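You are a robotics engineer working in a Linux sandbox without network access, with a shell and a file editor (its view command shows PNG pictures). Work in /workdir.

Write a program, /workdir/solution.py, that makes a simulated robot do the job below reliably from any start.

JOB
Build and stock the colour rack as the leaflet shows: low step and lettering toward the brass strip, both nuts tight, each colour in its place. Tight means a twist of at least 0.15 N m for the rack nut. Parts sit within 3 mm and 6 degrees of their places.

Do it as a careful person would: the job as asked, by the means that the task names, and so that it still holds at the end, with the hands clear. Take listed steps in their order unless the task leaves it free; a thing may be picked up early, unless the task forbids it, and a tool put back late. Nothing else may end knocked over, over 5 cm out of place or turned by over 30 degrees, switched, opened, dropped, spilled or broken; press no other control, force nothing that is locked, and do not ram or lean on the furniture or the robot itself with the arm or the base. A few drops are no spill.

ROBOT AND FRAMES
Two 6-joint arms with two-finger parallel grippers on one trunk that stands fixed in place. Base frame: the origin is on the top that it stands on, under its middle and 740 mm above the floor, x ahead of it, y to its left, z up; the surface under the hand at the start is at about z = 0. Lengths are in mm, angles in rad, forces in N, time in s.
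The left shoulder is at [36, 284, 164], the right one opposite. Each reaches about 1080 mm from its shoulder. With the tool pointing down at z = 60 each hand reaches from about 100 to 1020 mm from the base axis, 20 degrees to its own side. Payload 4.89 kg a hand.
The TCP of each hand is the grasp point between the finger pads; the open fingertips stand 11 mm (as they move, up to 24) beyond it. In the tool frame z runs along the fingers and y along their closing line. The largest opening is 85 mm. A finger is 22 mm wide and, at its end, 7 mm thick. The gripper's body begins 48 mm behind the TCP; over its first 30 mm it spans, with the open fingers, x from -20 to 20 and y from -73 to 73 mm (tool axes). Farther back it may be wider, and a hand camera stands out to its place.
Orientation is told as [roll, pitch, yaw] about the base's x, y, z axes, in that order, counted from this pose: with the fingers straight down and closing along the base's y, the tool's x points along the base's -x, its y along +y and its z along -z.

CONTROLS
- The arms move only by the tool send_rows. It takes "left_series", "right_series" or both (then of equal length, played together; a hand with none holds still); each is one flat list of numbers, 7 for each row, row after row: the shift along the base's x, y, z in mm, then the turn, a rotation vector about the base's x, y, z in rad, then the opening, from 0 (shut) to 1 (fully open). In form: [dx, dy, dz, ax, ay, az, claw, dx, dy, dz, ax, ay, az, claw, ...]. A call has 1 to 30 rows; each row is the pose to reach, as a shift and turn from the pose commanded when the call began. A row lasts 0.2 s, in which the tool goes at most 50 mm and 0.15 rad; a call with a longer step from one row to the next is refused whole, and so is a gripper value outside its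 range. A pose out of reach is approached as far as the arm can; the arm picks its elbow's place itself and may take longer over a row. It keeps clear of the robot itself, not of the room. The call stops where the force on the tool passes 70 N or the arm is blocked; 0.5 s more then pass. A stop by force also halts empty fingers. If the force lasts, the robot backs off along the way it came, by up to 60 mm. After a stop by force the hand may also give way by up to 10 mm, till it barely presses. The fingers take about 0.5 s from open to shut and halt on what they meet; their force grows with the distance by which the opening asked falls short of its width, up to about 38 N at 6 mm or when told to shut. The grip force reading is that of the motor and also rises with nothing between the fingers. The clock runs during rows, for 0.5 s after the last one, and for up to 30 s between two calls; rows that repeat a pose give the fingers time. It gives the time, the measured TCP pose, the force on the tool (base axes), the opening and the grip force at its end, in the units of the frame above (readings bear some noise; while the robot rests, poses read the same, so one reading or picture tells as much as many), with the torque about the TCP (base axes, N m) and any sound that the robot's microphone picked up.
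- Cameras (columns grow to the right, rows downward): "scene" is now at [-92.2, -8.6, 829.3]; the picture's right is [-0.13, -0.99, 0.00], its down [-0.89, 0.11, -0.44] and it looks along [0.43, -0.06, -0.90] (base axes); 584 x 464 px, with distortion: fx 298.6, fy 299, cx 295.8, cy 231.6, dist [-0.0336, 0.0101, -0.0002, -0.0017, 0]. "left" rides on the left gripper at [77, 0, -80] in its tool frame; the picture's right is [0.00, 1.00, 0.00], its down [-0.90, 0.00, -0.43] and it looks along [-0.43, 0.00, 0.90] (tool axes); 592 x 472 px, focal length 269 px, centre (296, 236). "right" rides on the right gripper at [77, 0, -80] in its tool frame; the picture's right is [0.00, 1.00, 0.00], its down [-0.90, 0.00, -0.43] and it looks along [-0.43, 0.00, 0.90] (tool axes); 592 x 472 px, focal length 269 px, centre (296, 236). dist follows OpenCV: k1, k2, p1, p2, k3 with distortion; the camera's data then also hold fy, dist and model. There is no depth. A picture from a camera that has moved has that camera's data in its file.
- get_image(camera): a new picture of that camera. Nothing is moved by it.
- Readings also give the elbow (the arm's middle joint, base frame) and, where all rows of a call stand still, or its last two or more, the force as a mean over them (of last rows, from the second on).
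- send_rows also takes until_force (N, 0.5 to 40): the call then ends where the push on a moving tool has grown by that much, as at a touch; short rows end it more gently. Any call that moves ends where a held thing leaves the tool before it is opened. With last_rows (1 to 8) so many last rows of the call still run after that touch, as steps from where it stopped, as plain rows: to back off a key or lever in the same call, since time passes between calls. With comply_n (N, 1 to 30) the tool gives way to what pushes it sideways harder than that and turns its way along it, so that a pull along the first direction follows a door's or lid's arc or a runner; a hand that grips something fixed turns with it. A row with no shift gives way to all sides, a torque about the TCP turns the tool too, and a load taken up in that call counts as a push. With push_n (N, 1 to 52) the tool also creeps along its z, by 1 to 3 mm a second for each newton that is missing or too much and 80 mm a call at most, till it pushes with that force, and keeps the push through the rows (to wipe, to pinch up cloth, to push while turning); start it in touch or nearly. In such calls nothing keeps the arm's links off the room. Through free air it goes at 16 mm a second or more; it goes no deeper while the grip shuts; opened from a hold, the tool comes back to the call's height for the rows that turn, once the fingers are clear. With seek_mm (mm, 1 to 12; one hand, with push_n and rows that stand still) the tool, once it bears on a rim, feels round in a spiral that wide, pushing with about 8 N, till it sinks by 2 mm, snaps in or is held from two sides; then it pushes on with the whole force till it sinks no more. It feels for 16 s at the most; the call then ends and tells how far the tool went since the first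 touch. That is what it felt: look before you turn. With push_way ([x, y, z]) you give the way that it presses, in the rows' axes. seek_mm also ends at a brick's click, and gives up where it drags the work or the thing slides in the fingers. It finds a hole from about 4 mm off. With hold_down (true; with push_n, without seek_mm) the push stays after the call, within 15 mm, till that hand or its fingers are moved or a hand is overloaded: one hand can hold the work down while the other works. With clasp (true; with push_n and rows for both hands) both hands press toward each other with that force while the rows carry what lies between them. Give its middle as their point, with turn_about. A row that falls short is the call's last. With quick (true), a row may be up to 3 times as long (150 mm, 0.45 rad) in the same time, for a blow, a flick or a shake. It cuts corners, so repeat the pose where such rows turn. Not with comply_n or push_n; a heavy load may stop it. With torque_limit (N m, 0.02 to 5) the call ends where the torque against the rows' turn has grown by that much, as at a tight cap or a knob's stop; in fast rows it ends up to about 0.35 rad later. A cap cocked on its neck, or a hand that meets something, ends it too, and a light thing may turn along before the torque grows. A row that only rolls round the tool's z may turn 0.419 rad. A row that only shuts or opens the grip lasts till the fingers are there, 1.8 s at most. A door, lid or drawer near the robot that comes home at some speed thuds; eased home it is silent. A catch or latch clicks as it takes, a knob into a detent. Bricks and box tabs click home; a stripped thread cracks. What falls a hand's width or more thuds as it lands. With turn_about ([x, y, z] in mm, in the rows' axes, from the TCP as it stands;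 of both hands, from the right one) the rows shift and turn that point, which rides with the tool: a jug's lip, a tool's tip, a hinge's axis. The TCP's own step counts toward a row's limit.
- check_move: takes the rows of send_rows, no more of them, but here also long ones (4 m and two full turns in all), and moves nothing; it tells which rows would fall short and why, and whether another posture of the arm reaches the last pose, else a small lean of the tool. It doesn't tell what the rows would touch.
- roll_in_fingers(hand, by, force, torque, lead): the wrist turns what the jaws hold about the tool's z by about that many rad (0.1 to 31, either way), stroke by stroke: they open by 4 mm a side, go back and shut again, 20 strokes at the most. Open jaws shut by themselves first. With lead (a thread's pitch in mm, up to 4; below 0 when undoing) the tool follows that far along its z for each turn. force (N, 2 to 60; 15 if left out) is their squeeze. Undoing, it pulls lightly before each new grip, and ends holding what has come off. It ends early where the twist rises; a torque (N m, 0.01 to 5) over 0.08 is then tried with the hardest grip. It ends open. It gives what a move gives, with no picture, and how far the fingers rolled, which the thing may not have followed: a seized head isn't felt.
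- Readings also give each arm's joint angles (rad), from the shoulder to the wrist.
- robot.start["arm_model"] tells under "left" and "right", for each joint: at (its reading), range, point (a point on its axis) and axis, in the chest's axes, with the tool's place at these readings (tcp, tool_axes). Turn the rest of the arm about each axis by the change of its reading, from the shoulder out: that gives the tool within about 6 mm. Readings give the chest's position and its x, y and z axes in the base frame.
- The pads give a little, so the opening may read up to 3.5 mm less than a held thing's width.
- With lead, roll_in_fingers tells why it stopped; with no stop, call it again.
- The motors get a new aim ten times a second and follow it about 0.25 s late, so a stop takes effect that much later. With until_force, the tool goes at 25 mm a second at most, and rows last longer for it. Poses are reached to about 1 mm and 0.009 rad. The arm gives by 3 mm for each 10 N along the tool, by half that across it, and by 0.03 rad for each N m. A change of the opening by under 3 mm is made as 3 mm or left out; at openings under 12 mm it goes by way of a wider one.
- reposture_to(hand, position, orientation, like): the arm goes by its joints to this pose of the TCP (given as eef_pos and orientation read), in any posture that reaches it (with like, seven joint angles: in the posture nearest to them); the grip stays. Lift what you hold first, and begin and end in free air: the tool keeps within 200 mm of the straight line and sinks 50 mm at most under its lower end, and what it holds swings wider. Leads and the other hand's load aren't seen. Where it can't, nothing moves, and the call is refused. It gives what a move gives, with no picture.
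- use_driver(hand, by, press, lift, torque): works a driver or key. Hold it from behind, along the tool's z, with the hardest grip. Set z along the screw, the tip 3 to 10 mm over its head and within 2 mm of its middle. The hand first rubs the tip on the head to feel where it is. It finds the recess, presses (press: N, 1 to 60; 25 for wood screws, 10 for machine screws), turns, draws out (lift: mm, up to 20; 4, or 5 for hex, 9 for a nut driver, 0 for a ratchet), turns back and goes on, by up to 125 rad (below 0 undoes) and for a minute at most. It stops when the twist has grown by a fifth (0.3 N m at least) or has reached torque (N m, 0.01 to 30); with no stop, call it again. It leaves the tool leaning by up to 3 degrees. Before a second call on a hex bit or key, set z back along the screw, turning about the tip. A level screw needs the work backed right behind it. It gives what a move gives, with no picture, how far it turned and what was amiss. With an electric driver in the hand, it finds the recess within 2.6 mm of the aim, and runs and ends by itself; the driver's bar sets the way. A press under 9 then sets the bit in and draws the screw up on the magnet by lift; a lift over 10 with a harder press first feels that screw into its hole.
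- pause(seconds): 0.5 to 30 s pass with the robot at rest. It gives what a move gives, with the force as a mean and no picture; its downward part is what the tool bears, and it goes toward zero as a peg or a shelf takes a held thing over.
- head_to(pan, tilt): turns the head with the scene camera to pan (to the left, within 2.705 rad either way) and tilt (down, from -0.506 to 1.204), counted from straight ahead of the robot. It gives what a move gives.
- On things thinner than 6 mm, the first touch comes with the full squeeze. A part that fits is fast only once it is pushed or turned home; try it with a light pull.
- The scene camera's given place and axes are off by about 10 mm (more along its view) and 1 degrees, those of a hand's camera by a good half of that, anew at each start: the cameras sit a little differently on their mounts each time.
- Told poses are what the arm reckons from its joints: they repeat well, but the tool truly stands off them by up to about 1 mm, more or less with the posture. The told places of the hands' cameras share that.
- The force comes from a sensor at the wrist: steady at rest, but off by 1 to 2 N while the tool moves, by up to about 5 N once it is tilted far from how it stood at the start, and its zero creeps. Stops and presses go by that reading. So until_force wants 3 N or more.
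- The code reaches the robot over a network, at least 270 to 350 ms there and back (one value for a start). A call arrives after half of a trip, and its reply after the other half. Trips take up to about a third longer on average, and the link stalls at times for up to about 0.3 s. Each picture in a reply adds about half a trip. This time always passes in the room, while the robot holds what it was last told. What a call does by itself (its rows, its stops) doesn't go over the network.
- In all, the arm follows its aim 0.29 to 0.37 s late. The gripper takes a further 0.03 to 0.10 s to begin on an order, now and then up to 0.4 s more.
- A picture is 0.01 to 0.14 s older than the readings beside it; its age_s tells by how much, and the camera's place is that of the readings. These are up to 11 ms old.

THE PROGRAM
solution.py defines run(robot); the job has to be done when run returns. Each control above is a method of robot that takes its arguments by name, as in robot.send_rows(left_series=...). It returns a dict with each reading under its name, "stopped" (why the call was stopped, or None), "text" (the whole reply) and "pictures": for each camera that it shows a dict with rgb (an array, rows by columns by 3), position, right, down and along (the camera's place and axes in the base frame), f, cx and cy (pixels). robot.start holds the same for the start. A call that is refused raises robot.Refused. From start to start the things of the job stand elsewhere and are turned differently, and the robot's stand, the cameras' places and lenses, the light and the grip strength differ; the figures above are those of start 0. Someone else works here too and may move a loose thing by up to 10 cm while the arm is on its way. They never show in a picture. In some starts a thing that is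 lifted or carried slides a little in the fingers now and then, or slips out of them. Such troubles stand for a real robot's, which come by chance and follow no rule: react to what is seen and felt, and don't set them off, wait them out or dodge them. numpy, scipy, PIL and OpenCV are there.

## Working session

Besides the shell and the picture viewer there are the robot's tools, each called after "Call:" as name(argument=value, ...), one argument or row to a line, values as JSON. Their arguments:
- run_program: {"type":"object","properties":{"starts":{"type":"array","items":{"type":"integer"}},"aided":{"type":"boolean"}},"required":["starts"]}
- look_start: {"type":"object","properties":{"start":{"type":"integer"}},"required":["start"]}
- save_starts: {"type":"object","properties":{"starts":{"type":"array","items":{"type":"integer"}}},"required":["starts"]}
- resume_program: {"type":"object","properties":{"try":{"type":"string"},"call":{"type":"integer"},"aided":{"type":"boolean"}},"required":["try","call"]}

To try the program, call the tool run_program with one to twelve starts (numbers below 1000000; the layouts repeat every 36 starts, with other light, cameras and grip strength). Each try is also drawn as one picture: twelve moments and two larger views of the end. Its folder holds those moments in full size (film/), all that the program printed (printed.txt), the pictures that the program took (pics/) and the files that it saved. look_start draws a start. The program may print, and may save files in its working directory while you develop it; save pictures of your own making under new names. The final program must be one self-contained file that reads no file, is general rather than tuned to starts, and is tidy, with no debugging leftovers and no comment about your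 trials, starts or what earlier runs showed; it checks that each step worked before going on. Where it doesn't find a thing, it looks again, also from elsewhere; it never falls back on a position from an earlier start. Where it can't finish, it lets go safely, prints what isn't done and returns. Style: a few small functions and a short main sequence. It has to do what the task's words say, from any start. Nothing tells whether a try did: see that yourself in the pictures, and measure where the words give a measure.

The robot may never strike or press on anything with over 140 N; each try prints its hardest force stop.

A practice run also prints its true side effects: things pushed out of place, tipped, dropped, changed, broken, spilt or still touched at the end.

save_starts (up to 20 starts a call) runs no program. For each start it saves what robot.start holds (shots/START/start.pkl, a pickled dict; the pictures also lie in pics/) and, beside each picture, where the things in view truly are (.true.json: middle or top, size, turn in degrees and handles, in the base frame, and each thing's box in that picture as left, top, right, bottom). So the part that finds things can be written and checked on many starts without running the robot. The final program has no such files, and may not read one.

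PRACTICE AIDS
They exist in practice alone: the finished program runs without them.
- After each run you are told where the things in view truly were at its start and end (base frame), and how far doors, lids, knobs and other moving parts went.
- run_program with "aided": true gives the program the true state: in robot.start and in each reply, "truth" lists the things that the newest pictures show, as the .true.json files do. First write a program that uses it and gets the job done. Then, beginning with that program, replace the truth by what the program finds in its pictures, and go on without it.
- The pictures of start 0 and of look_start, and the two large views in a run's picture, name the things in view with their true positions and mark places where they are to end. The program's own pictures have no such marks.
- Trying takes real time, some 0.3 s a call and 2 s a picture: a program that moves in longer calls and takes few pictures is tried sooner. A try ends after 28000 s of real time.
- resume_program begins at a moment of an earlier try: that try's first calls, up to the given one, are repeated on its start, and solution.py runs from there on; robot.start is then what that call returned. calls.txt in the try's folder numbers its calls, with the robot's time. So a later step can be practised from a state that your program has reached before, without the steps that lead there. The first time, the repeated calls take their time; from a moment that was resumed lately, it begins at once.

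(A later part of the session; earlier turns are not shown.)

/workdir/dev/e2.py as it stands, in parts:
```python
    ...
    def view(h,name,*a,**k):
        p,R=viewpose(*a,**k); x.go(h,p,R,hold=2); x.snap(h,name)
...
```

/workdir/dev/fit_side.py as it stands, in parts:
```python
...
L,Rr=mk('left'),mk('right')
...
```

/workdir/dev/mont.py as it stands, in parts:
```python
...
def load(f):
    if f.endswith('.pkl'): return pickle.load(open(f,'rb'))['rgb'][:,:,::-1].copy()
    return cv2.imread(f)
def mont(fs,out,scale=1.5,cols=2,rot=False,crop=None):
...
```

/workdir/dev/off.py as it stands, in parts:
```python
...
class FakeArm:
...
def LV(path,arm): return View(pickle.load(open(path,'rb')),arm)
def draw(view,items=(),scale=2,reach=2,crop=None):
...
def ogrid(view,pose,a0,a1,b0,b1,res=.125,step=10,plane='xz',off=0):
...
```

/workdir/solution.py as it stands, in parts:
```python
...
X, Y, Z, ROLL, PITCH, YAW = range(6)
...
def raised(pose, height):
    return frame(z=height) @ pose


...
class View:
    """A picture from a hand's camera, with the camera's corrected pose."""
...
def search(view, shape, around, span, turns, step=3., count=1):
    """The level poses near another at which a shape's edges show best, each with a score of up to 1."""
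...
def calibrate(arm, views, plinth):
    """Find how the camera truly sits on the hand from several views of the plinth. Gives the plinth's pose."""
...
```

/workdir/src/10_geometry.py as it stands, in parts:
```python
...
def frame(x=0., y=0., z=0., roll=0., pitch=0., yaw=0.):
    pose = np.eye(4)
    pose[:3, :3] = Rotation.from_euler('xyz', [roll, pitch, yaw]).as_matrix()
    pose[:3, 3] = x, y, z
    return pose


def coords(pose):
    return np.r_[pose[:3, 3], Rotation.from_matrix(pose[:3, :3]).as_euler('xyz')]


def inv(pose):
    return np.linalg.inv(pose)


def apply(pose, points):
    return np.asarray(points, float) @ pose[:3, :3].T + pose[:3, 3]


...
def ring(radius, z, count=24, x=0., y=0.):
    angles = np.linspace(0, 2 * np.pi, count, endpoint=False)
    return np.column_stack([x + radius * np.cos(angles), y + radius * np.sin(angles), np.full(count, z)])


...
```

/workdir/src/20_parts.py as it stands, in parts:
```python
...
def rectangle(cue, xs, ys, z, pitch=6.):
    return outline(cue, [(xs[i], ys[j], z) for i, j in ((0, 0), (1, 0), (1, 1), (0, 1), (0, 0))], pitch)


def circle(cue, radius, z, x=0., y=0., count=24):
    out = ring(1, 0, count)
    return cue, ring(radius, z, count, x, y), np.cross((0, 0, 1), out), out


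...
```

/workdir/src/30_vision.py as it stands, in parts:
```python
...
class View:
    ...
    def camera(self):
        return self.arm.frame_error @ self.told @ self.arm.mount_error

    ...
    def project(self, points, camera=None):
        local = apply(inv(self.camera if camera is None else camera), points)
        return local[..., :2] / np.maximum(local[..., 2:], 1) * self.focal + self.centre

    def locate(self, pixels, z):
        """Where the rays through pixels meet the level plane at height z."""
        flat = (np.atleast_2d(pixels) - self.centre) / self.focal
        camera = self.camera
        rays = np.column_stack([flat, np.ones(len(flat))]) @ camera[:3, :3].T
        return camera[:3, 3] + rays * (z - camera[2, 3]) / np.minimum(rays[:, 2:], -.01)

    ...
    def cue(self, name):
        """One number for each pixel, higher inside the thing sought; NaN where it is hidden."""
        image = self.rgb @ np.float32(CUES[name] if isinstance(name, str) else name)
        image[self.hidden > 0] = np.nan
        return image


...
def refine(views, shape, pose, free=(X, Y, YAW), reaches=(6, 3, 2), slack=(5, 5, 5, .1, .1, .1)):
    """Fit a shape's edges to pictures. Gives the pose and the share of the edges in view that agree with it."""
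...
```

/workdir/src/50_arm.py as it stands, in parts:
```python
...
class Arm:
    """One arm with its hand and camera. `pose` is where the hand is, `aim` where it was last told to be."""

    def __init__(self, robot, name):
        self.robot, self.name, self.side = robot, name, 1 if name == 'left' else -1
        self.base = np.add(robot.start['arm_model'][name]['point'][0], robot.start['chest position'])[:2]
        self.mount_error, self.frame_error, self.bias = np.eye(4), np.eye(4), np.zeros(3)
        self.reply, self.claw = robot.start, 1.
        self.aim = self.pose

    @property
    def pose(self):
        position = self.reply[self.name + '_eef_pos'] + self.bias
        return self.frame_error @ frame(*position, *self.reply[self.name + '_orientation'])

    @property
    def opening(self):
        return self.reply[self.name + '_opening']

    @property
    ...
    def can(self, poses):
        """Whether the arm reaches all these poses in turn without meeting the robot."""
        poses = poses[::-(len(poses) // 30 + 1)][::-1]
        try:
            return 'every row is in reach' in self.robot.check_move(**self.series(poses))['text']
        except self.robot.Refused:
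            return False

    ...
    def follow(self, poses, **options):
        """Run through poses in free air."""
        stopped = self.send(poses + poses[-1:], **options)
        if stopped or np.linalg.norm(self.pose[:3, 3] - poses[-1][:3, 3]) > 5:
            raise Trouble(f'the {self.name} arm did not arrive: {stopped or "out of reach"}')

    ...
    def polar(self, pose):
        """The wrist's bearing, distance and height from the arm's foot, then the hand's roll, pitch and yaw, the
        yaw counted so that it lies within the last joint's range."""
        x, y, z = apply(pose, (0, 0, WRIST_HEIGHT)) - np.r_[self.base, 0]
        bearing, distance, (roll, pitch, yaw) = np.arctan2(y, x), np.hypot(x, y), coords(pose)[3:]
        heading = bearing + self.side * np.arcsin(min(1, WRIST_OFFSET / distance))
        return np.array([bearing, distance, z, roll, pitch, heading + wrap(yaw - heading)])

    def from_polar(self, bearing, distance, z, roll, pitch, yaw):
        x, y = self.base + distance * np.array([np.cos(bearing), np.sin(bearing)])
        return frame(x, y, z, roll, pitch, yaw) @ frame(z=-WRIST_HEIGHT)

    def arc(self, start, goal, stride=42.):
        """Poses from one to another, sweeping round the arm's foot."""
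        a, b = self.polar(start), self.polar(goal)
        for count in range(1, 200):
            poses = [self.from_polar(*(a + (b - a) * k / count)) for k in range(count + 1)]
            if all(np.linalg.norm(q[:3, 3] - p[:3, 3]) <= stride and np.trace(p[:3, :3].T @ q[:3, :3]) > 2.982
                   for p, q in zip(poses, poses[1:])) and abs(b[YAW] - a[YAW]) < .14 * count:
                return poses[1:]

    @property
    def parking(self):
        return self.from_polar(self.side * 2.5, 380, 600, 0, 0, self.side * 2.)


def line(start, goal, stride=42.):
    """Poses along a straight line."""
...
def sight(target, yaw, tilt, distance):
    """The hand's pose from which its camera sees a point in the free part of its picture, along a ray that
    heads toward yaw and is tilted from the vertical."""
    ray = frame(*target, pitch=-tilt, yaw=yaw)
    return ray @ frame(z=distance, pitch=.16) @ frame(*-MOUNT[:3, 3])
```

View /workdir/tmp/m.png

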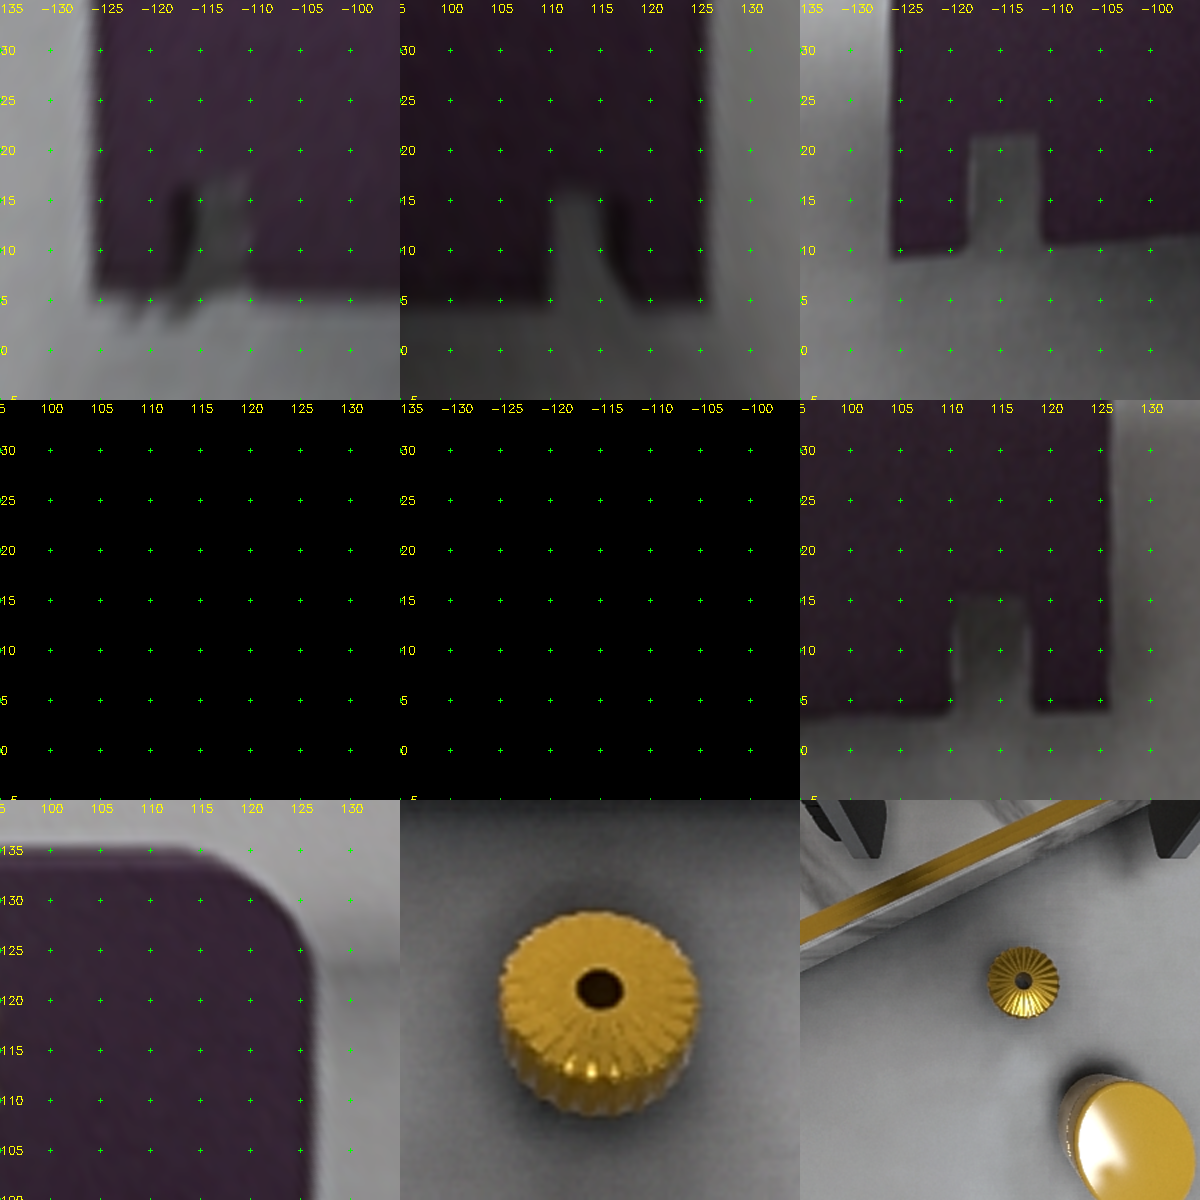

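```bash
cd /workdir && cat > dev/fit_round.py <<'E'
__name__='x'
exec(open('/workdir/dev/fit_side.py').read())
qs,me=pickle.load(open('tmp/sides0.pkl','rb')); L.mount_error=me
from scipy.optimize import minimize
def soft(view,pts_list,box,S=6):
    x0,y0,x1,y1=box; m=np.zeros(((y1-y0)*S,(x1-x0)*S),np.uint8)
    for pts in pts_list:
        h=cv2.convexHull(np.round(((view.project(pts)-[x0,y0]+.5)*S-.5)*16).astype(np.int32)); cv2.fillConvexPoly(m,h,255,cv2.LINE_8,4)
    return cv2.resize(m,(x1-x0,y1-y0),interpolation=cv2.INTER_AREA)/255
def fit(V,cue,thr,model,p0):
    D=[]
    for v in V:
        px=v.project(np.vstack(model(p0))); lo=np.maximum(px.min(0)-14,0).astype(int); hi=np.minimum(px.max(0)+14,[592,472]).astype(int)
        c=np.nan_to_num(v.cue(cue)/(v.rgb.mean(2)+.1))[lo[1]:hi[1],lo[0]:hi[0]]; D.append(((*lo,*hi),np.clip(c/thr,0,1)))
    f=lambda p:np.concatenate([(soft(v,model(p),b)-c).ravel() for v,(b,c) in zip(V,D)])
    return least_squares(f,p0,diff_step=None,x_scale=1,jac=lambda p:np.column_stack([(f(p+.2*e)-f(p-.2*e))/.4 for e in np.eye(len(p))]),max_nfev=25).x
V=[LV('runs/005_start0/%s.pkl'%n,L) for n in('nut0','nut1')]
c=V[0].locate([591-319,471-289],8)[0]; print(c)
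p=fit(V,'brass',1.,lambda p:[np.vstack([ring(p[2],p[3],48,p[0],p[1]),ring(p[2],0,48,p[0],p[1])])],np.array([c[0],c[1],11,10])); print('nut',p)
out=[ogrid(V[1],frame(p[0],p[1]),-15,15,-15,15,res=.075,step=5,plane='xy',off=p[3])]
V=[LV('runs/005_start0/%s.pkl'%n,L) for n in('s0','s4','s2')]
c=V[0].locate([591-70,471-325],18)[0]; print(c)
p=fit(V,(-.5,1,-.5),.4,lambda p:[np.vstack([ring(p[2],p[3],48,p[0],p[1]),ring(p[2],0,48,p[0],p[1])])],np.array([c[0],c[1],15,30])); print('green',p)
for v in V[:2]:
    d=v.camera[:2,3]-p[:2]; q=frame(p[0],p[1],yaw=np.arctan2(d[1],d[0])+np.pi/2); print(apply(inv(q),v.camera[:3,3]))
    out.append(ogrid(v,q,-25,25,-15,85,res=.125,step=5))
for n in('sh0','sh1','sh2'):
    v=LV('runs/005_start0/%s.pkl'%n,Rr)
    sh=lambda eye:[rectangle('light',(-126,126),(-22,22),11)]+[circle('dark',15.8,11,x) for x in(-75,-25,25,75)]
    q,s=refine([v],sh,frame(294,-215,0,yaw=-.02),range(6)); print(coords(q),s,apply(inv(q),v.camera[:3,3]))
    out.append(ogrid(v,q,50,130,-25,25,res=.16,step=5,plane='xy',off=11))
mont(out,'tmp/m.png',1,3)
E
python3 dev/fit_round.py
```

```text
[245.149  -8.724   8.   ]
nut [246.668  -8.758  10.803  12.142]
[ 93.647 163.491  18.   ]
green [ 90.059 165.895  14.645  24.998]
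[   0.    -236.96   184.554]
[   0.    -171.879  158.069]
[ 292.757 -214.618   -0.436    0.003    0.002   -0.023] 1.0 [  3.344 -68.072 234.766]
[ 293.074 -214.31    -0.395   -0.004    0.004   -0.022] 1.0 [ 89.45  -62.667 127.814]
[ 292.789 -213.302   -0.588   -0.005    0.      -0.022] 1.0 [ 47.872  -1.768 138.927]
```

View /workdir/tmp/m.png

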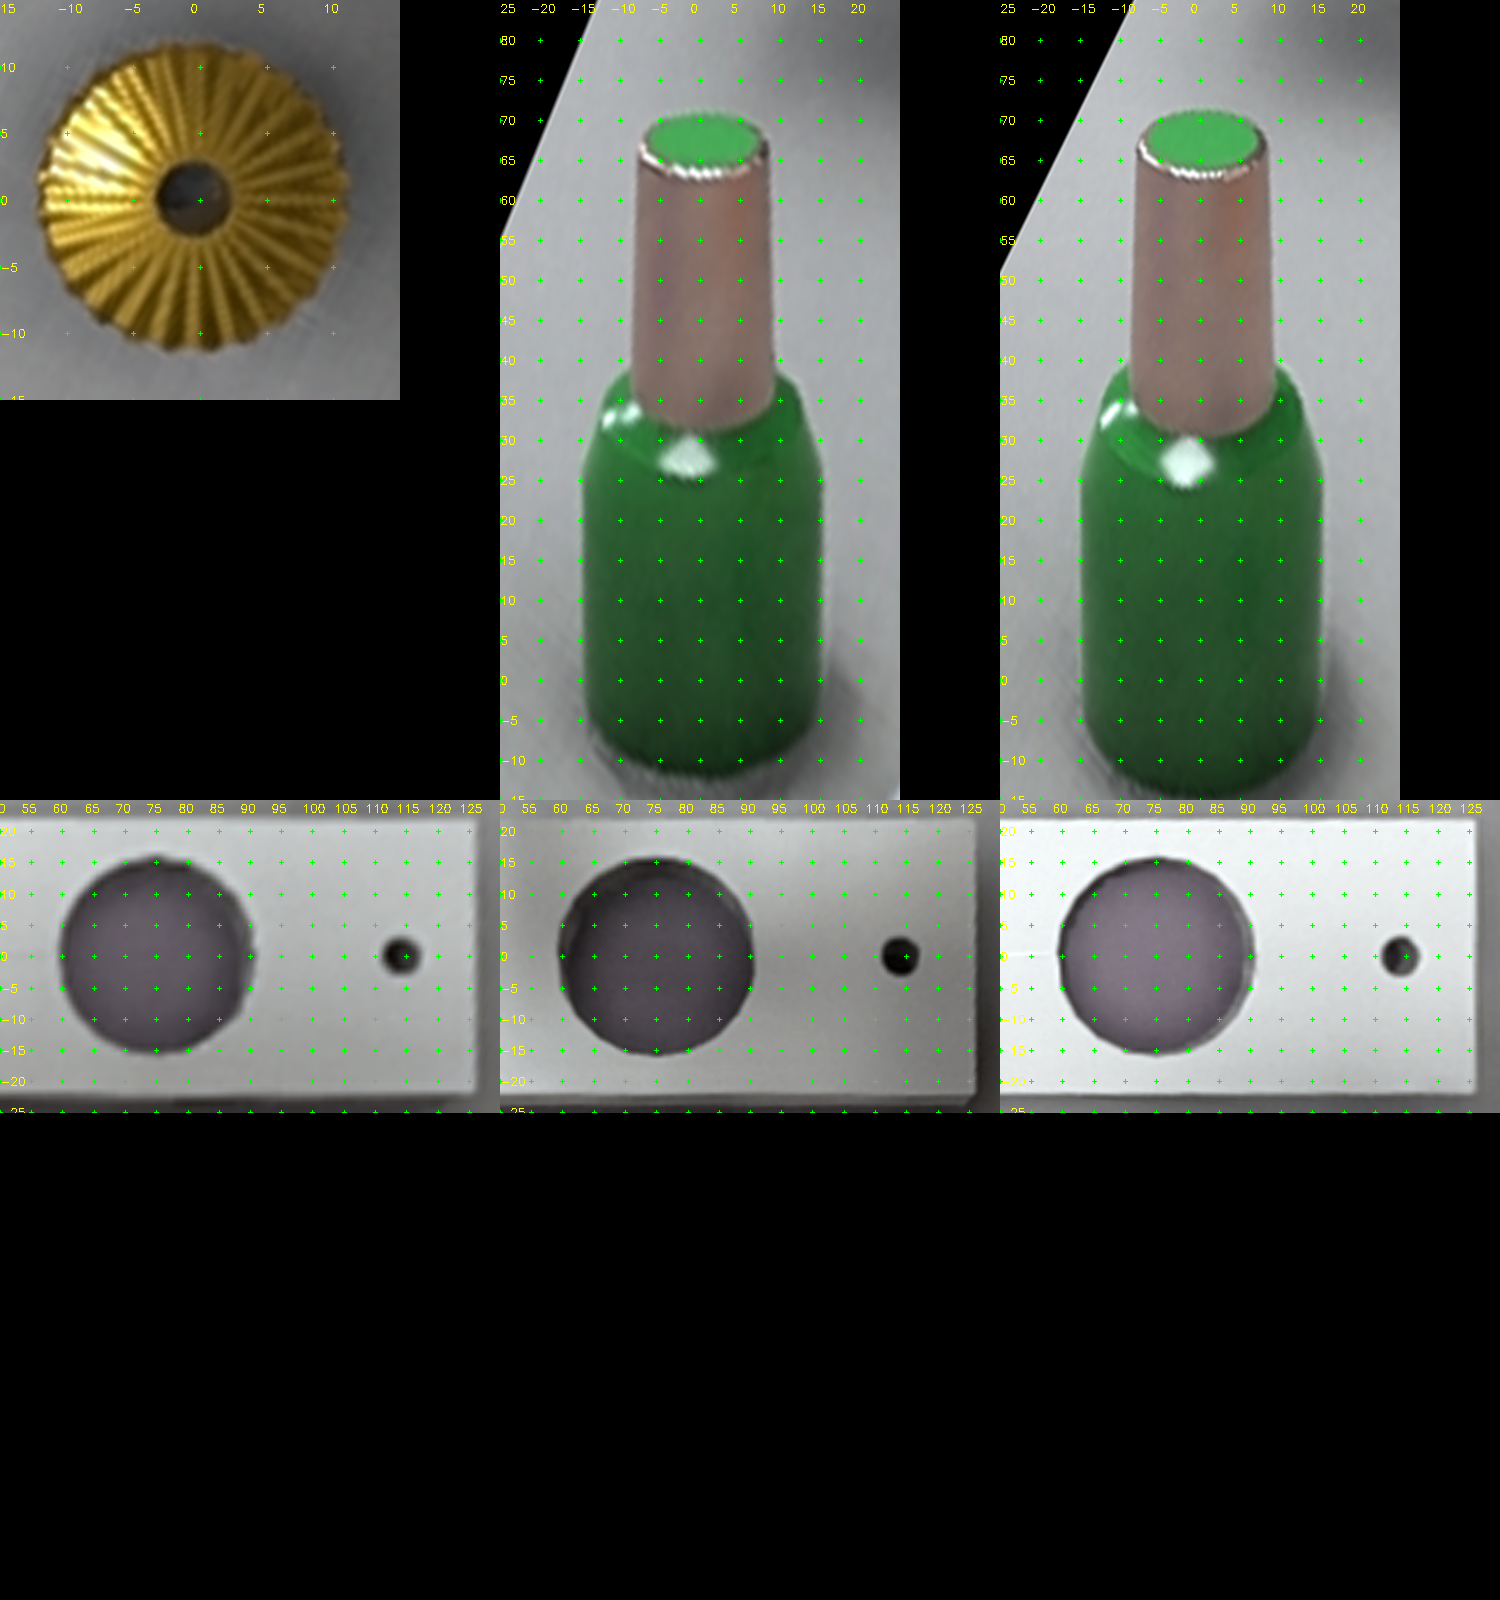

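```bash
cd /workdir
python3 - <<'E'
s=open('src/50_arm.py').read()
old=s[s.index('    def arc(self'):s.index('    @property\n    def parking')]
new='''    def arc(self, start, goal, stride=42.):
        """Poses from one to another, nearly straight but keeping away from the arm's own foot."""
        a, b = self.polar(start), self.polar(goal)
        ends = [end[1] * np.exp(1j * end[0]) for end in (a, b)]
        for count in range(int(abs(b[YAW] - a[YAW]) / .14) + 1, 300):
            steps = np.linspace(a, b, count + 1)
            steps[:, 1] = np.maximum(abs(np.linspace(*ends, count + 1)), min(a[1], b[1], 380))
            poses = [self.from_polar(*step) for step in steps]
            if all(np.linalg.norm(q[:3, 3] - p[:3, 3]) <= stride and np.trace(p[:3, :3].T @ q[:3, :3]) > 2.982
                   for p, q in zip(poses, poses[1:])):
                return poses[1:]

'''
open('src/50_arm.py','w').write(s.replace(old,new))
E
cat > dev/e6.py <<'E'
import pickle
def run(robot):
    arms={n:Arm(robot,n) for n in('left','right')}; out={'truth':{}}
    def go(arm,goal,high=None):
        if high is None: path=arm.arc(arm.aim,goal)
        else:
            a=raised(arm.aim,max(0,high-arm.aim[2,3])); b=raised(goal,max(0,high-goal[2,3]))
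            path=line(arm.aim,a)+arm.arc(a,b)+line(b,goal)
        if not arm.can(path): print('cannot',arm.name,coords(goal).round(2)); return False
        arm.follow(path); return True
    def snap(arm,name):
        r=robot.get_image(camera=arm.name); p=r['pictures'][arm.name]; out[name]=p
        t=r.get('truth',[]); t=t['things'] if isinstance(t,dict) and 'things' in t else t
        out['truth'][name]=t
        return View(p,arm)
    P=None
    for n in('right','left'):
        arm=arms[n]; other=arms['left' if n=='right' else 'right']; s=arm.side
        go(other,other.parking,300)
        if P is None:
            go(arm,sight((400,-80,0),0,.2,430),300); v=snap(arm,n+'_E')
            (P,sc),=search(v,plinth_edges,frame(400,-100),(150,300),np.arange(-.5,.51,.035),3.)
        V=[]; y0=coords(P)[YAW]
        for i,(dy,yaw,tilt,dist) in enumerate([(0,1.3*s,.25,320),(50*s,0,.1,260),(0,0,.65,260),(-50*s,0,.1,260),(0,-1.3*s,.25,320)]):
            if go(arm,sight(apply(P,(0,dy,18)),y0+yaw,tilt,dist),300 if i==0 else None): V.append(snap(arm,n+'_c%d'%i))
        P=calibrate(arm,V,P); out[n]=(arm.mount_error,P)
        if go(arm,sight(apply(P,(140,30*s,40)),y0,.75,280)): snap(arm,n+'_plan')
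        for i,(t,yaw,tilt) in enumerate([((170,-320*s),-2.2,.45),((150,100*s),-1.57,.15),((520,330*s),0,.3),((320,540*s),0,0)]):
            if go(arm,sight((*t,0),yaw*s,tilt,430),300): snap(arm,n+'_s%d'%i)
    pickle.dump(out,open('survey.pkl','wb'))
E
cat src/*.py dev/e6.py > solution.py
```

```text
(no output)
```

Call:
run_program(
  starts=[8,1,3,4,5,6],
  aided=true,
)

```text
start 8: the program ran to its end; ended at 131 s after 70 calls; force stops 0; side effects: none; picture: runs/010_start8/film.png
truly, at the start (base frame, mm): marble plinth middle [406.0, -254.0, 9.0], turned -93.0 degrees; stepped side middle [335.0, -22.0, 62.0], turned -87.0 degrees; stepped side middle [338.0, -74.0, 62.0], turned -87.0 degrees; rack shelf middle [344.0, -463.0, 6.0], turned 1.0 degrees; rack shelf middle [281.0, -553.0, 6.0], turned 180.0 degrees; rack shelf middle [274.0, -693.0, 6.0], turned 6.0 degrees; back board middle [519.0, -599.0, 69.0], turned -94.0 degrees; gold glitter pot middle [177.0, -255.0, 13.0], turned -57.0 degrees; pink glitter pot middle [151.0, -192.0, 13.0], turned 87.0 degrees; silver glitter pot middle [283.0, 120.0, 13.0], turned -154.0 degrees; teal glitter pot middle [268.0, -216.0, 13.0], turned -118.0 degrees; black powder jar middle [72.0, -108.0, 21.0], turned -142.0 degrees; beige powder jar middle [166.0, 157.0, 21.0], turned 155.0 degrees; purple powder jar middle [522.0, 112.0, 21.0], turned 157.0 degrees; yellow powder jar middle [339.0, 94.0, 21.0], turned 109.0 degrees; red lacquer bottle middle [377.0, 167.0, 34.0], turned 97.0 degrees
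truly, at the end (base frame, mm): marble plinth middle [406.0, -254.0, 9.0], turned -93.0 degrees; stepped side middle [335.0, -22.0, 62.0], turned -87.0 degrees; stepped side middle [338.0, -74.0, 62.0], turned -87.0 degrees; rack shelf middle [344.0, -463.0, 6.0], turned 1.0 degrees; rack shelf middle [281.0, -553.0, 6.0], turned 180.0 degrees; rack shelf middle [274.0, -693.0, 6.0], turned 6.0 degrees; back board middle [519.0, -599.0, 69.0], turned -94.0 degrees; gold glitter pot middle [177.0, -255.0, 13.0], turned -57.0 degrees; pink glitter pot middle [151.0, -192.0, 13.0], turned 87.0 degrees; silver glitter pot middle [283.0, 120.0, 13.0], turned -154.0 degrees; teal glitter pot middle [268.0, -216.0, 13.0], turned -118.0 degrees; black powder jar middle [72.0, -108.0, 21.0], turned -142.0 degrees; beige powder jar middle [166.0, 157.0, 21.0], turned 155.0 degrees; purple powder jar middle [522.0, 112.0, 21.0], turned 157.0 degrees; yellow powder jar middle [339.0, 94.0, 21.0], turned 109.0 degrees; red lacquer bottle middle [377.0, 167.0, 34.0], turned 97.0 degrees

start 1: the program ran to its end; ended at 124 s after 70 calls; force stops 0; side effects: none; picture: runs/010_start1/film.png
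truly, at the start (base frame, mm): marble plinth middle [402.0, -186.0, 9.0], turned -90.0 degrees; stepped side middle [337.0, 75.0, 62.0], turned -93.0 degrees; stepped side middle [334.0, 23.0, 62.0], turned -93.0 degrees; rack shelf middle [368.0, -366.0, 6.0], turned 0.0 degrees; rack shelf middle [311.0, -442.0, 6.0], turned 0.0 degrees; rack shelf middle [379.0, -603.0, 6.0], turned -48.0 degrees; back board middle [596.0, -447.0, 69.0], turned -106.0 degrees; gold glitter pot middle [71.0, -116.0, 13.0], turned -180.0 degrees; pink glitter pot middle [148.0, -205.0, 13.0], turned -10.0 degrees; silver glitter pot middle [131.0, -136.0, 13.0], turned 127.0 degrees; teal glitter pot middle [271.0, -268.0, 13.0], turned 100.0 degrees; black powder jar middle [287.0, 215.0, 21.0], turned -153.0 degrees; beige powder jar middle [484.0, 53.0, 21.0], turned -5.0 degrees; purple powder jar middle [250.0, -153.0, 21.0], turned 171.0 degrees; yellow powder jar middle [193.0, 34.0, 21.0], turned 6.0 degrees; red lacquer bottle middle [411.0, 142.0, 34.0], turned -108.0 degrees
truly, at the end (base frame, mm): marble plinth middle [402.0, -186.0, 9.0], turned -90.0 degrees; stepped side middle [337.0, 75.0, 62.0], turned -93.0 degrees; stepped side middle [334.0, 23.0, 62.0], turned -93.0 degrees; rack shelf middle [368.0, -366.0, 6.0], turned 0.0 degrees; rack shelf middle [311.0, -442.0, 6.0], turned 0.0 degrees; rack shelf middle [379.0, -603.0, 6.0], turned -48.0 degrees; back board middle [596.0, -447.0, 69.0], turned -106.0 degrees; gold glitter pot middle [71.0, -116.0, 13.0], turned -180.0 degrees; pink glitter pot middle [148.0, -205.0, 13.0], turned -10.0 degrees; silver glitter pot middle [131.0, -136.0, 13.0], turned 127.0 degrees; teal glitter pot middle [271.0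, -268.0, 13.0], turned 100.0 degrees; black powder jar middle [287.0, 215.0, 21.0], turned -153.0 degrees; beige powder jar middle [484.0, 53.0, 21.0], turned -5.0 degrees; purple powder jar middle [250.0, -153.0, 21.0], turned 171.0 degrees; yellow powder jar middle [193.0, 34.0, 21.0], turned 6.0 degrees; red lacquer bottle middle [411.0, 142.0, 34.0], turned -108.0 degrees

start 3: the program ran to its end; ended at 121 s after 70 calls; force stops 0; side effects: none; picture: runs/010_start3/film.png
truly, at the start (base frame, mm): marble plinth middle [378.0, -111.0, 9.0], turned -94.0 degrees; stepped side middle [344.0, 124.0, 62.0], turned -88.0 degrees; stepped side middle [346.0, 73.0, 62.0], turned -88.0 degrees; rack shelf middle [313.0, -310.0, 6.0], turned 8.0 degrees; rack shelf middle [327.0, -391.0, 6.0], turned -1.0 degrees; rack shelf middle [363.0, -459.0, 6.0], turned 3.0 degrees; back board middle [558.0, -404.0, 69.0], turned -74.0 degrees; gold glitter pot middle [177.0, -217.0, 13.0], turned 174.0 degrees; pink glitter pot middle [397.0, -545.0, 13.0], turned -24.0 degrees; silver glitter pot middle [113.0, -6.0, 13.0], turned 0.0 degrees; teal glitter pot middle [148.0, -163.0, 13.0], turned -18.0 degrees; black powder jar middle [252.0, 203.0, 21.0], turned 135.0 degrees; beige powder jar middle [115.0, 178.0, 21.0], turned -99.0 degrees; purple powder jar middle [119.0, 264.0, 21.0], turned -59.0 degrees; yellow powder jar middle [229.0, -53.0, 21.0], turned -146.0 degrees; red lacquer bottle middle [328.0, 347.0, 34.0], turned 161.0 degrees
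truly, at the end (base frame, mm): marble plinth middle [378.0, -111.0, 9.0], turned -94.0 degrees; stepped side middle [344.0, 124.0, 62.0], turned -88.0 degrees; stepped side middle [346.0, 73.0, 62.0], turned -88.0 degrees; rack shelf middle [313.0, -310.0, 6.0], turned 8.0 degrees; rack shelf middle [327.0, -391.0, 6.0], turned -1.0 degrees; rack shelf middle [363.0, -459.0, 6.0], turned 3.0 degrees; back board middle [558.0, -404.0, 69.0], turned -74.0 degrees; gold glitter pot middle [177.0, -217.0, 13.0], turned 174.0 degrees; pink glitter pot middle [397.0, -545.0, 13.0], turned -24.0 degrees; silver glitter pot middle [113.0, -6.0, 13.0], turned 0.0 degrees; teal glitter pot middle [148.0, -163.0, 13.0], turned -18.0 degrees; black powder jar middle [252.0, 203.0, 21.0], turned 135.0 degrees; beige powder jar middle [115.0, 178.0, 21.0], turned -99.0 degrees; purple powder jar middle [119.0, 264.0, 21.0], turned -59.0 degrees; yellow powder jar middle [229.0, -53.0, 21.0], turned -146.0 degrees; red lacquer bottle middle [328.0, 347.0, 34.0], turned 161.0 degrees

start 4: the program ran to its end; ended at 119 s after 70 calls; force stops 0; side effects: none; picture: runs/010_start4/film.png
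truly, at the start (base frame, mm): marble plinth middle [417.0, -168.0, 9.0], turned -94.0 degrees; stepped side middle [385.0, 70.0, 62.0], turned -93.0 degrees; stepped side middle [382.0, 18.0, 62.0], turned -93.0 degrees; rack shelf middle [319.0, -359.0, 6.0], turned -2.0 degrees; rack shelf middle [304.0, -620.0, 6.0], turned 1.0 degrees; rack shelf middle [281.0, -513.0, 6.0], turned -4.0 degrees; back board middle [594.0, -447.0, 69.0], turned -59.0 degrees; gold glitter pot middle [460.0, -432.0, 13.0], turned 39.0 degrees; pink glitter pot middle [121.0, -220.0, 13.0], turned 70.0 degrees; silver glitter pot middle [276.0, -65.0, 13.0], turned 35.0 degrees; teal glitter pot middle [247.0, -165.0, 13.0], turned -54.0 degrees; black powder jar middle [157.0, -157.0, 21.0], turned 141.0 degrees; beige powder jar middle [135.0, 98.0, 21.0], turned 164.0 degrees; purple powder jar middle [417.0, 187.0, 21.0], turned 43.0 degrees; yellow powder jar middle [183.0, 180.0, 21.0], turned -66.0 degrees; red lacquer bottle middle [117.0, 35.0, 34.0], turned -30.0 degrees
truly, at the end (base frame, mm): marble plinth middle [417.0, -168.0, 9.0], turned -94.0 degrees; stepped side middle [385.0, 70.0, 62.0], turned -93.0 degrees; stepped side middle [382.0, 18.0, 62.0], turned -93.0 degrees; rack shelf middle [319.0, -359.0, 6.0], turned -2.0 degrees; rack shelf middle [304.0, -620.0, 6.0], turned 1.0 degrees; rack shelf middle [281.0, -513.0, 6.0], turned -4.0 degrees; back board middle [594.0, -447.0, 69.0], turned -59.0 degrees; gold glitter pot middle [460.0, -432.0, 13.0], turned 39.0 degrees; pink glitter pot middle [121.0, -220.0, 13.0], turned 70.0 degrees; silver glitter pot middle [276.0, -65.0, 13.0], turned 35.0 degrees; teal glitter pot middle [247.0, -165.0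, 13.0], turned -54.0 degrees; black powder jar middle [157.0, -157.0, 21.0], turned 141.0 degrees; beige powder jar middle [135.0, 98.0, 21.0], turned 164.0 degrees; purple powder jar middle [417.0, 187.0, 21.0], turned 43.0 degrees; yellow powder jar middle [183.0, 180.0, 21.0], turned -66.0 degrees; red lacquer bottle middle [117.0, 35.0, 34.0], turned -30.0 degrees

start 5: the program ran to its end; ended at 113 s after 69 calls; force stops 0; side effects: none; picture: runs/010_start5/film.png
truly, at the start (base frame, mm): marble plinth middle [413.0, -69.0, 9.0], turned -85.0 degrees; stepped side middle [386.0, 173.0, 62.0], turned -86.0 degrees; stepped side middle [389.0, 121.0, 62.0], turned -86.0 degrees; rack shelf middle [385.0, -259.0, 6.0], turned 1.0 degrees; rack shelf middle [362.0, -329.0, 6.0], turned -2.0 degrees; rack shelf middle [328.0, -502.0, 6.0], turned 89.0 degrees; back board middle [585.0, -324.0, 69.0], turned -110.0 degrees; gold glitter pot middle [267.0, -169.0, 13.0], turned 144.0 degrees; pink glitter pot middle [190.0, -69.0, 13.0], turned 133.0 degrees; silver glitter pot middle [170.0, -235.0, 13.0], turned 78.0 degrees; teal glitter pot middle [181.0, 16.0, 13.0], turned -131.0 degrees; black powder jar middle [393.0, 306.0, 21.0], turned 173.0 degrees; purple powder jar middle [504.0, 216.0, 21.0], turned 87.0 degrees; red lacquer bottle middle [601.0, 314.0, 34.0], turned 18.0 degrees; orange lacquer bottle middle [309.0, 327.0, 34.0], turned -108.0 degrees; green lacquer bottle middle [366.0, 238.0, 34.0], turned -168.0 degrees
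truly, at the end (base frame, mm): marble plinth middle [413.0, -69.0, 9.0], turned -85.0 degrees; stepped side middle [386.0, 173.0, 62.0], turned -86.0 degrees; stepped side middle [389.0, 121.0, 62.0], turned -86.0 degrees; rack shelf middle [385.0, -259.0, 6.0], turned 1.0 degrees; rack shelf middle [362.0, -329.0, 6.0], turned -2.0 degrees; rack shelf middle [328.0, -502.0, 6.0], turned 89.0 degrees; back board middle [585.0, -324.0, 69.0], turned -110.0 degrees; gold glitter pot middle [267.0, -169.0, 13.0], turned 144.0 degrees; pink glitter pot middle [190.0, -69.0, 13.0], turned 133.0 degrees; silver glitter pot middle [170.0, -235.0, 13.0], turned 78.0 degrees; teal glitter pot middle [181.0, 16.0, 13.0], turned -131.0 degrees; black powder jar middle [393.0, 306.0, 21.0], turned 173.0 degrees; beige powder jar middle [234.0, 415.0, 21.0], turned -88.0 degrees; purple powder jar middle [504.0, 216.0, 21.0], turned 87.0 degrees; yellow powder jar middle [206.0, 355.0, 21.0], turned -148.0 degrees; red lacquer bottle middle [601.0, 314.0, 34.0], turned 18.0 degrees

start 6: the program ran to its end; ended at 119 s after 70 calls; force stops 0; side effects: none; picture: runs/010_start6/film.png
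truly, at the start (base frame, mm): marble plinth middle [330.0, -71.0, 9.0], turned -83.0 degrees; stepped side middle [266.0, 175.0, 62.0], turned -80.0 degrees; stepped side middle [275.0, 124.0, 62.0], turned -80.0 degrees; rack shelf middle [324.0, -259.0, 6.0], turned 2.0 degrees; rack shelf middle [286.0, -339.0, 6.0], turned 0.0 degrees; rack shelf middle [297.0, -410.0, 6.0], turned 1.0 degrees; back board middle [524.0, -308.0, 69.0], turned -72.0 degrees; gold glitter pot middle [408.0, 138.0, 13.0], turned -180.0 degrees; pink glitter pot middle [188.0, -1.0, 13.0], turned -25.0 degrees; silver glitter pot middle [150.0, -190.0, 13.0], turned -127.0 degrees; teal glitter pot middle [123.0, -97.0, 13.0], turned 115.0 degrees; black powder jar middle [206.0, 271.0, 21.0], turned -4.0 degrees; beige powder jar middle [229.0, 413.0, 21.0], turned -62.0 degrees; purple powder jar middle [439.0, 258.0, 21.0], turned 178.0 degrees; yellow powder jar middle [-9.0, 122.0, 21.0], turned -16.0 degrees; red lacquer bottle middle [258.0, 269.0, 34.0], turned -55.0 degrees
truly, at the end (base frame, mm): marble plinth middle [330.0, -71.0, 9.0], turned -83.0 degrees; stepped side middle [266.0, 175.0, 62.0], turned -80.0 degrees; stepped side middle [275.0, 124.0, 62.0], turned -80.0 degrees; rack shelf middle [324.0, -259.0, 6.0], turned 2.0 degrees; rack shelf middle [286.0, -339.0, 6.0], turned 0.0 degrees; rack shelf middle [297.0, -410.0, 6.0], turned 1.0 degrees; back board middle [524.0, -308.0, 69.0], turned -72.0 degrees; gold glitter pot middle [408.0, 138.0, 13.0], turned -180.0 degrees; pink glitter pot middle [188.0, -1.0, 13.0], turned -25.0 degrees; silver glitter pot middle [150.0, -190.0, 13.0], turned -127.0 degrees; teal glitter pot middle [123.0,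 -97.0, 13.0], turned 115.0 degrees; black powder jar middle [206.0, 271.0, 21.0], turned -4.0 degrees; beige powder jar middle [229.0, 413.0, 21.0], turned -62.0 degrees; purple powder jar middle [439.0, 258.0, 21.0], turned 178.0 degrees; yellow powder jar middle [-9.0, 122.0, 21.0], turned -16.0 degrees; red lacquer bottle middle [258.0, 269.0, 34.0], turned -55.0 degrees
```

```bash
cd /workdir && cat >> dev/off.py <<'E'
def survey(path):
    S=pickle.load(open(path,'rb')); arms={}
    for n in('right','left'):
        a=arms[n]=FakeArm(n); a.mount_error=S[n][0]
    arms['left'].frame_error=S['right'][1]@inv(S['left'][1])
    V={k:View(p,arms[k.split('_')[0]]) for k,p in S.items() if '_' in k}
    T={}
    for k,t in S.get('truth',{}).items():
        for th in t: T.setdefault(th['name'],{})[tuple(th['centre'])]=th
    return V,S['right'][1],{k:list(v.values()) for k,v in T.items()}
SURVEYS=sorted(glob.glob('/workdir/runs/010_start*/survey.pkl'))
E
cat > tmp/t.py <<'E'
exec(open('/workdir/dev/off.py').read())
stats={}
for f in SURVEYS:
    V,P,T=survey(f); print(f[-20:],coords(P)[[0,1,5]],[k for k in T if len(T[k])>1 and 'side' not in k and 'shelf' not in k],len(T),set(T)-set(stats) if stats else '')
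    for name,ths in T.items():
        for th in ths:
            c=np.array(th['centre']); 
            if 'bottle' in name: c[2]=14
            if 'pot' in name: c[2]=24
            if 'side' in name: c[2]=45
            for v in V.values():
                u=v.project(c[None])[0].round().astype(int)
                if 3<u[0]<588 and 3<u[1]<468 and not v.hidden[u[1],u[0]] and np.linalg.norm(v.camera[:3,3]-c)<600:
                    stats.setdefault(name,[]).append(v.rgb[u[1]-2:u[1]+3,u[0]-2:u[0]+3].mean((0,1)))
for name,s in stats.items():
    h=cv2.cvtColor(np.float32(s)[None],cv2.COLOR_RGB2HSV)[0]; m=np.median(h[:,0]); 
    if m>300 or m<40: h[:,0]=(h[:,0]+180)%360-180
    print('%-24s'%name,len(s),*[np.percentile(h[:,k],[10,25,50,75,90]).round(0 if k==0 else 2) for k in range(3)])
E
python3 tmp/t.py
```

```text
10_start1/survey.pkl [ 386.22  -207.45     0.009] [] 14 
10_start3/survey.pkl [ 377.748 -110.582   -0.063] [] 13 set()
10_start4/survey.pkl [ 415.406 -167.133   -0.062] [] 14 set()
10_start5/survey.pkl [410.937 -69.363   0.082] [] 15 {'green lacquer bottle'}
10_start6/survey.pkl [ 340.19 -110.22    0.11] [] 13 set()
10_start8/survey.pkl [ 405.146 -254.033   -0.056] [] 16 {'blue lacquer bottle'}
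marble plinth            84 [ 58.  90. 155. 188. 210.] [0.01 0.01 0.01 0.02 0.02] [1.03 1.21 1.31 1.39 1.46]
stepped side             97 [-12.  -9.  -6.   3.  15.] [0.29 0.35 0.36 0.44 0.46] [0.58 0.64 0.81 0.88 0.96]
rack shelf               127 [ 85. 176. 198. 217. 308.] [0.01 0.01 0.02 0.03 0.04] [0.65 1.03 1.32 1.47 1.55]
back board               55 [-60. -58. -51. -24.  10.] [0.14 0.21 0.27 0.31 0.34] [0.32 0.39 0.43 0.52 0.67]
gold glitter pot         49 [ 41.  43.  43.  44. 229.] [0.01 0.08 0.7  0.72 0.74] [0.92 1.1  1.23 1.28 1.43]
pink glitter pot         35 [-121.  -38.  -28.  -27.  -21.] [0.01 0.13 0.4  0.41 0.43] [0.95 1.07 1.39 1.47 1.65]
silver glitter pot       34 [185. 208. 214. 217. 220.] [0.02 0.04 0.09 0.09 0.1 ] [0.97 1.08 1.25 1.4  1.5 ]
teal glitter pot         46 [162. 179. 180. 183. 213.] [0.01 0.03 0.62 0.82 0.86] [0.79 0.88 0.96 1.07 1.15]
black powder jar         31 [ 15.  32. 224. 295. 343.] [0.02 0.02 0.03 0.06 0.08] [0.14 0.19 0.26 0.57 1.06]
beige powder jar         31 [ 29.  31.  33.  36. 135.] [0.02 0.08 0.3  0.36 0.39] [0.67 0.93 1.14 1.33 1.76]
purple powder jar        43 [225. 271. 273. 275. 345.] [0.01 0.04 0.63 0.67 0.68] [0.45 0.59 0.83 0.98 1.03]
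yellow powder jar        29 [ 47.  49.  52.  69. 209.] [0.02 0.07 0.72 0.83 0.84] [0.85 1.07 1.32 1.45 1.63]
red lacquer bottle       33 [ -6.  -5.  -3.  45. 110.] [0.01 0.02 0.38 0.7  0.74] [0.65 0.74 0.91 1.03 1.21]
orange lacquer bottle    16 [14. 18. 20. 21. 21.] [0.06 0.34 0.75 0.8  0.81] [0.66 0.78 0.87 1.04 1.16]
green lacquer bottle     16 [ 56. 107. 123. 125. 125.] [0.17 0.21 0.54 0.57 0.58] [0.5  0.53 0.58 0.68 0.95]
blue lacquer bottle      8 [226. 227. 292. 351. 352.] [0.4  0.43 0.43 0.58 0.67] [0.62 0.64 0.7  0.84 0.99]
```

```bash
cd /workdir && cat > tmp/t2.py <<'E'
exec(open('/workdir/dev/off.py').read())
out=[]
for f in SURVEYS:
    V,P,T=survey(f); v=V['right_plan']
    out.append(np.clip(v.rgb*150,0,255).astype(np.uint8)[::-1,::-1,::-1][20:400,:])
mont(out,'tmp/m.png',1,3)
E
python3 tmp/t2.py
```

```text
(no output)
```

View /workdir/tmp/m.png

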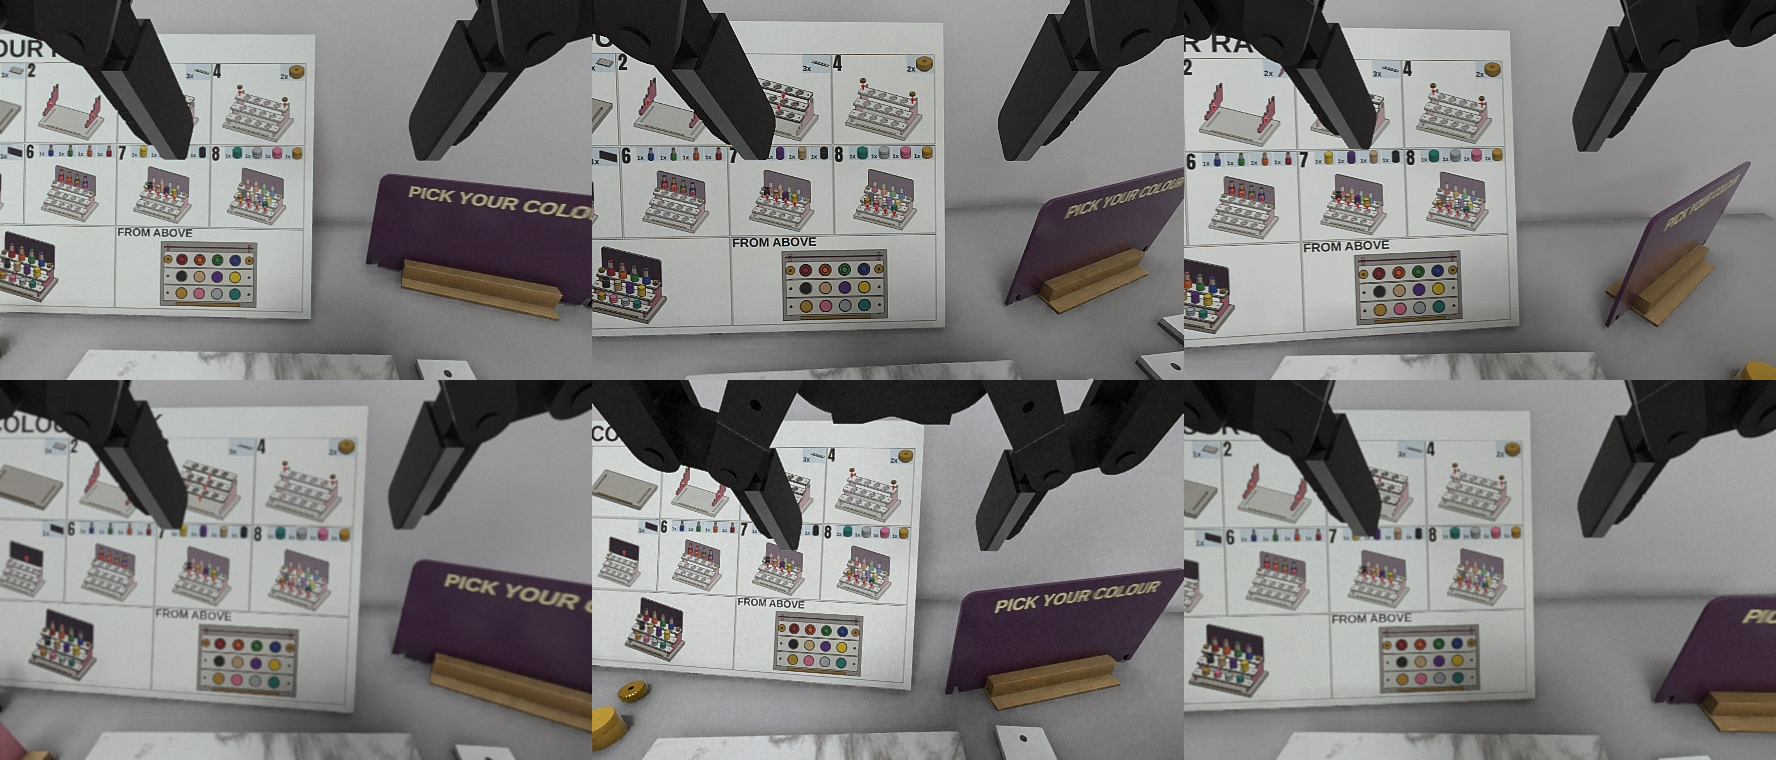

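```bash
cd /workdir && cat > tmp/t.py <<'E'
exec(open('/workdir/dev/off.py').read())
out=[]
for f in SURVEYS:
    S=pickle.load(open(f,'rb')); print(f[-20:],[(coords(S[n][0]).round(3),coords(S[n][1])[[0,1,2,5]]) for n in('right',)], S['right_E']['f'],S['right_E']['cx'],S['right_E']['cy'],[k for k in S['right_E'] if k!='rgb'])
    if 'start1' in f or 'start6' in f:
        a=FakeArm(); v=View(S['right_E'],a)
        (P,sc),=search(v,plinth_edges,frame(400,-100),(150,300),np.arange(-.5,.51,.035),3.); print(coords(P),sc)
        out.append(draw(v,[(plinth_edges,P)],1))
        for k in(1,2): v=View(S['right_c%d'%k],a); out.append(draw(v,[(plinth_edges,P)],1))
mont(out,'tmp/m.png',.9,3)
E
python3 tmp/t.py
```

```text
10_start1/survey.pkl [(array([-27.319,   0.425,   4.94 ,   0.028,   0.029,   0.019]), array([ 386.22 , -207.45 ,    2.335,    0.009]))] 268.9 296.0 236.0 ['position', 'right', 'down', 'along', 'f', 'cx', 'cy', 'age_s']
[ 388.    -190.       0.       0.       0.       0.025] 0.8360376358032227
10_start3/survey.pkl [(array([ 0.482,  6.03 , 13.355,  0.019, -0.003, -0.008]), array([ 377.748, -110.582,    1.147,   -0.063]))] 268.9 296.0 236.0 ['position', 'right', 'down', 'along', 'f', 'cx', 'cy', 'age_s']
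10_start4/survey.pkl [(array([-1.619, -3.883,  0.549, -0.005, -0.006, -0.01 ]), array([ 415.406, -167.133,    0.785,   -0.062]))] 268.9 296.0 236.0 ['position', 'right', 'down', 'along', 'f', 'cx', 'cy', 'age_s']
10_start5/survey.pkl [(array([-2.727, -3.772,  2.146,  0.   , -0.006,  0.002]), array([410.937, -69.363,  -0.036,   0.082]))] 268.9 296.0 236.0 ['position', 'right', 'down', 'along', 'f', 'cx', 'cy', 'age_s']
10_start6/survey.pkl [(array([-30.871, -25.243,  13.91 ,  -0.049,   0.033,   0.021]), array([ 340.19 , -110.22 ,   -3.801,    0.11 ]))] 268.9 296.0 236.0 ['position', 'right', 'down', 'along', 'f', 'cx', 'cy', 'age_s']
[ 343.    -109.       0.       0.       0.       0.095] 0.4141785800457001
10_start8/survey.pkl [(array([ 0.645, -1.409,  0.244,  0.002, -0.005, -0.007]), array([ 405.146, -254.033,    0.462,   -0.056]))] 268.9 296.0 236.0 ['position', 'right', 'down', 'along', 'f', 'cx', 'cy', 'age_s']
```

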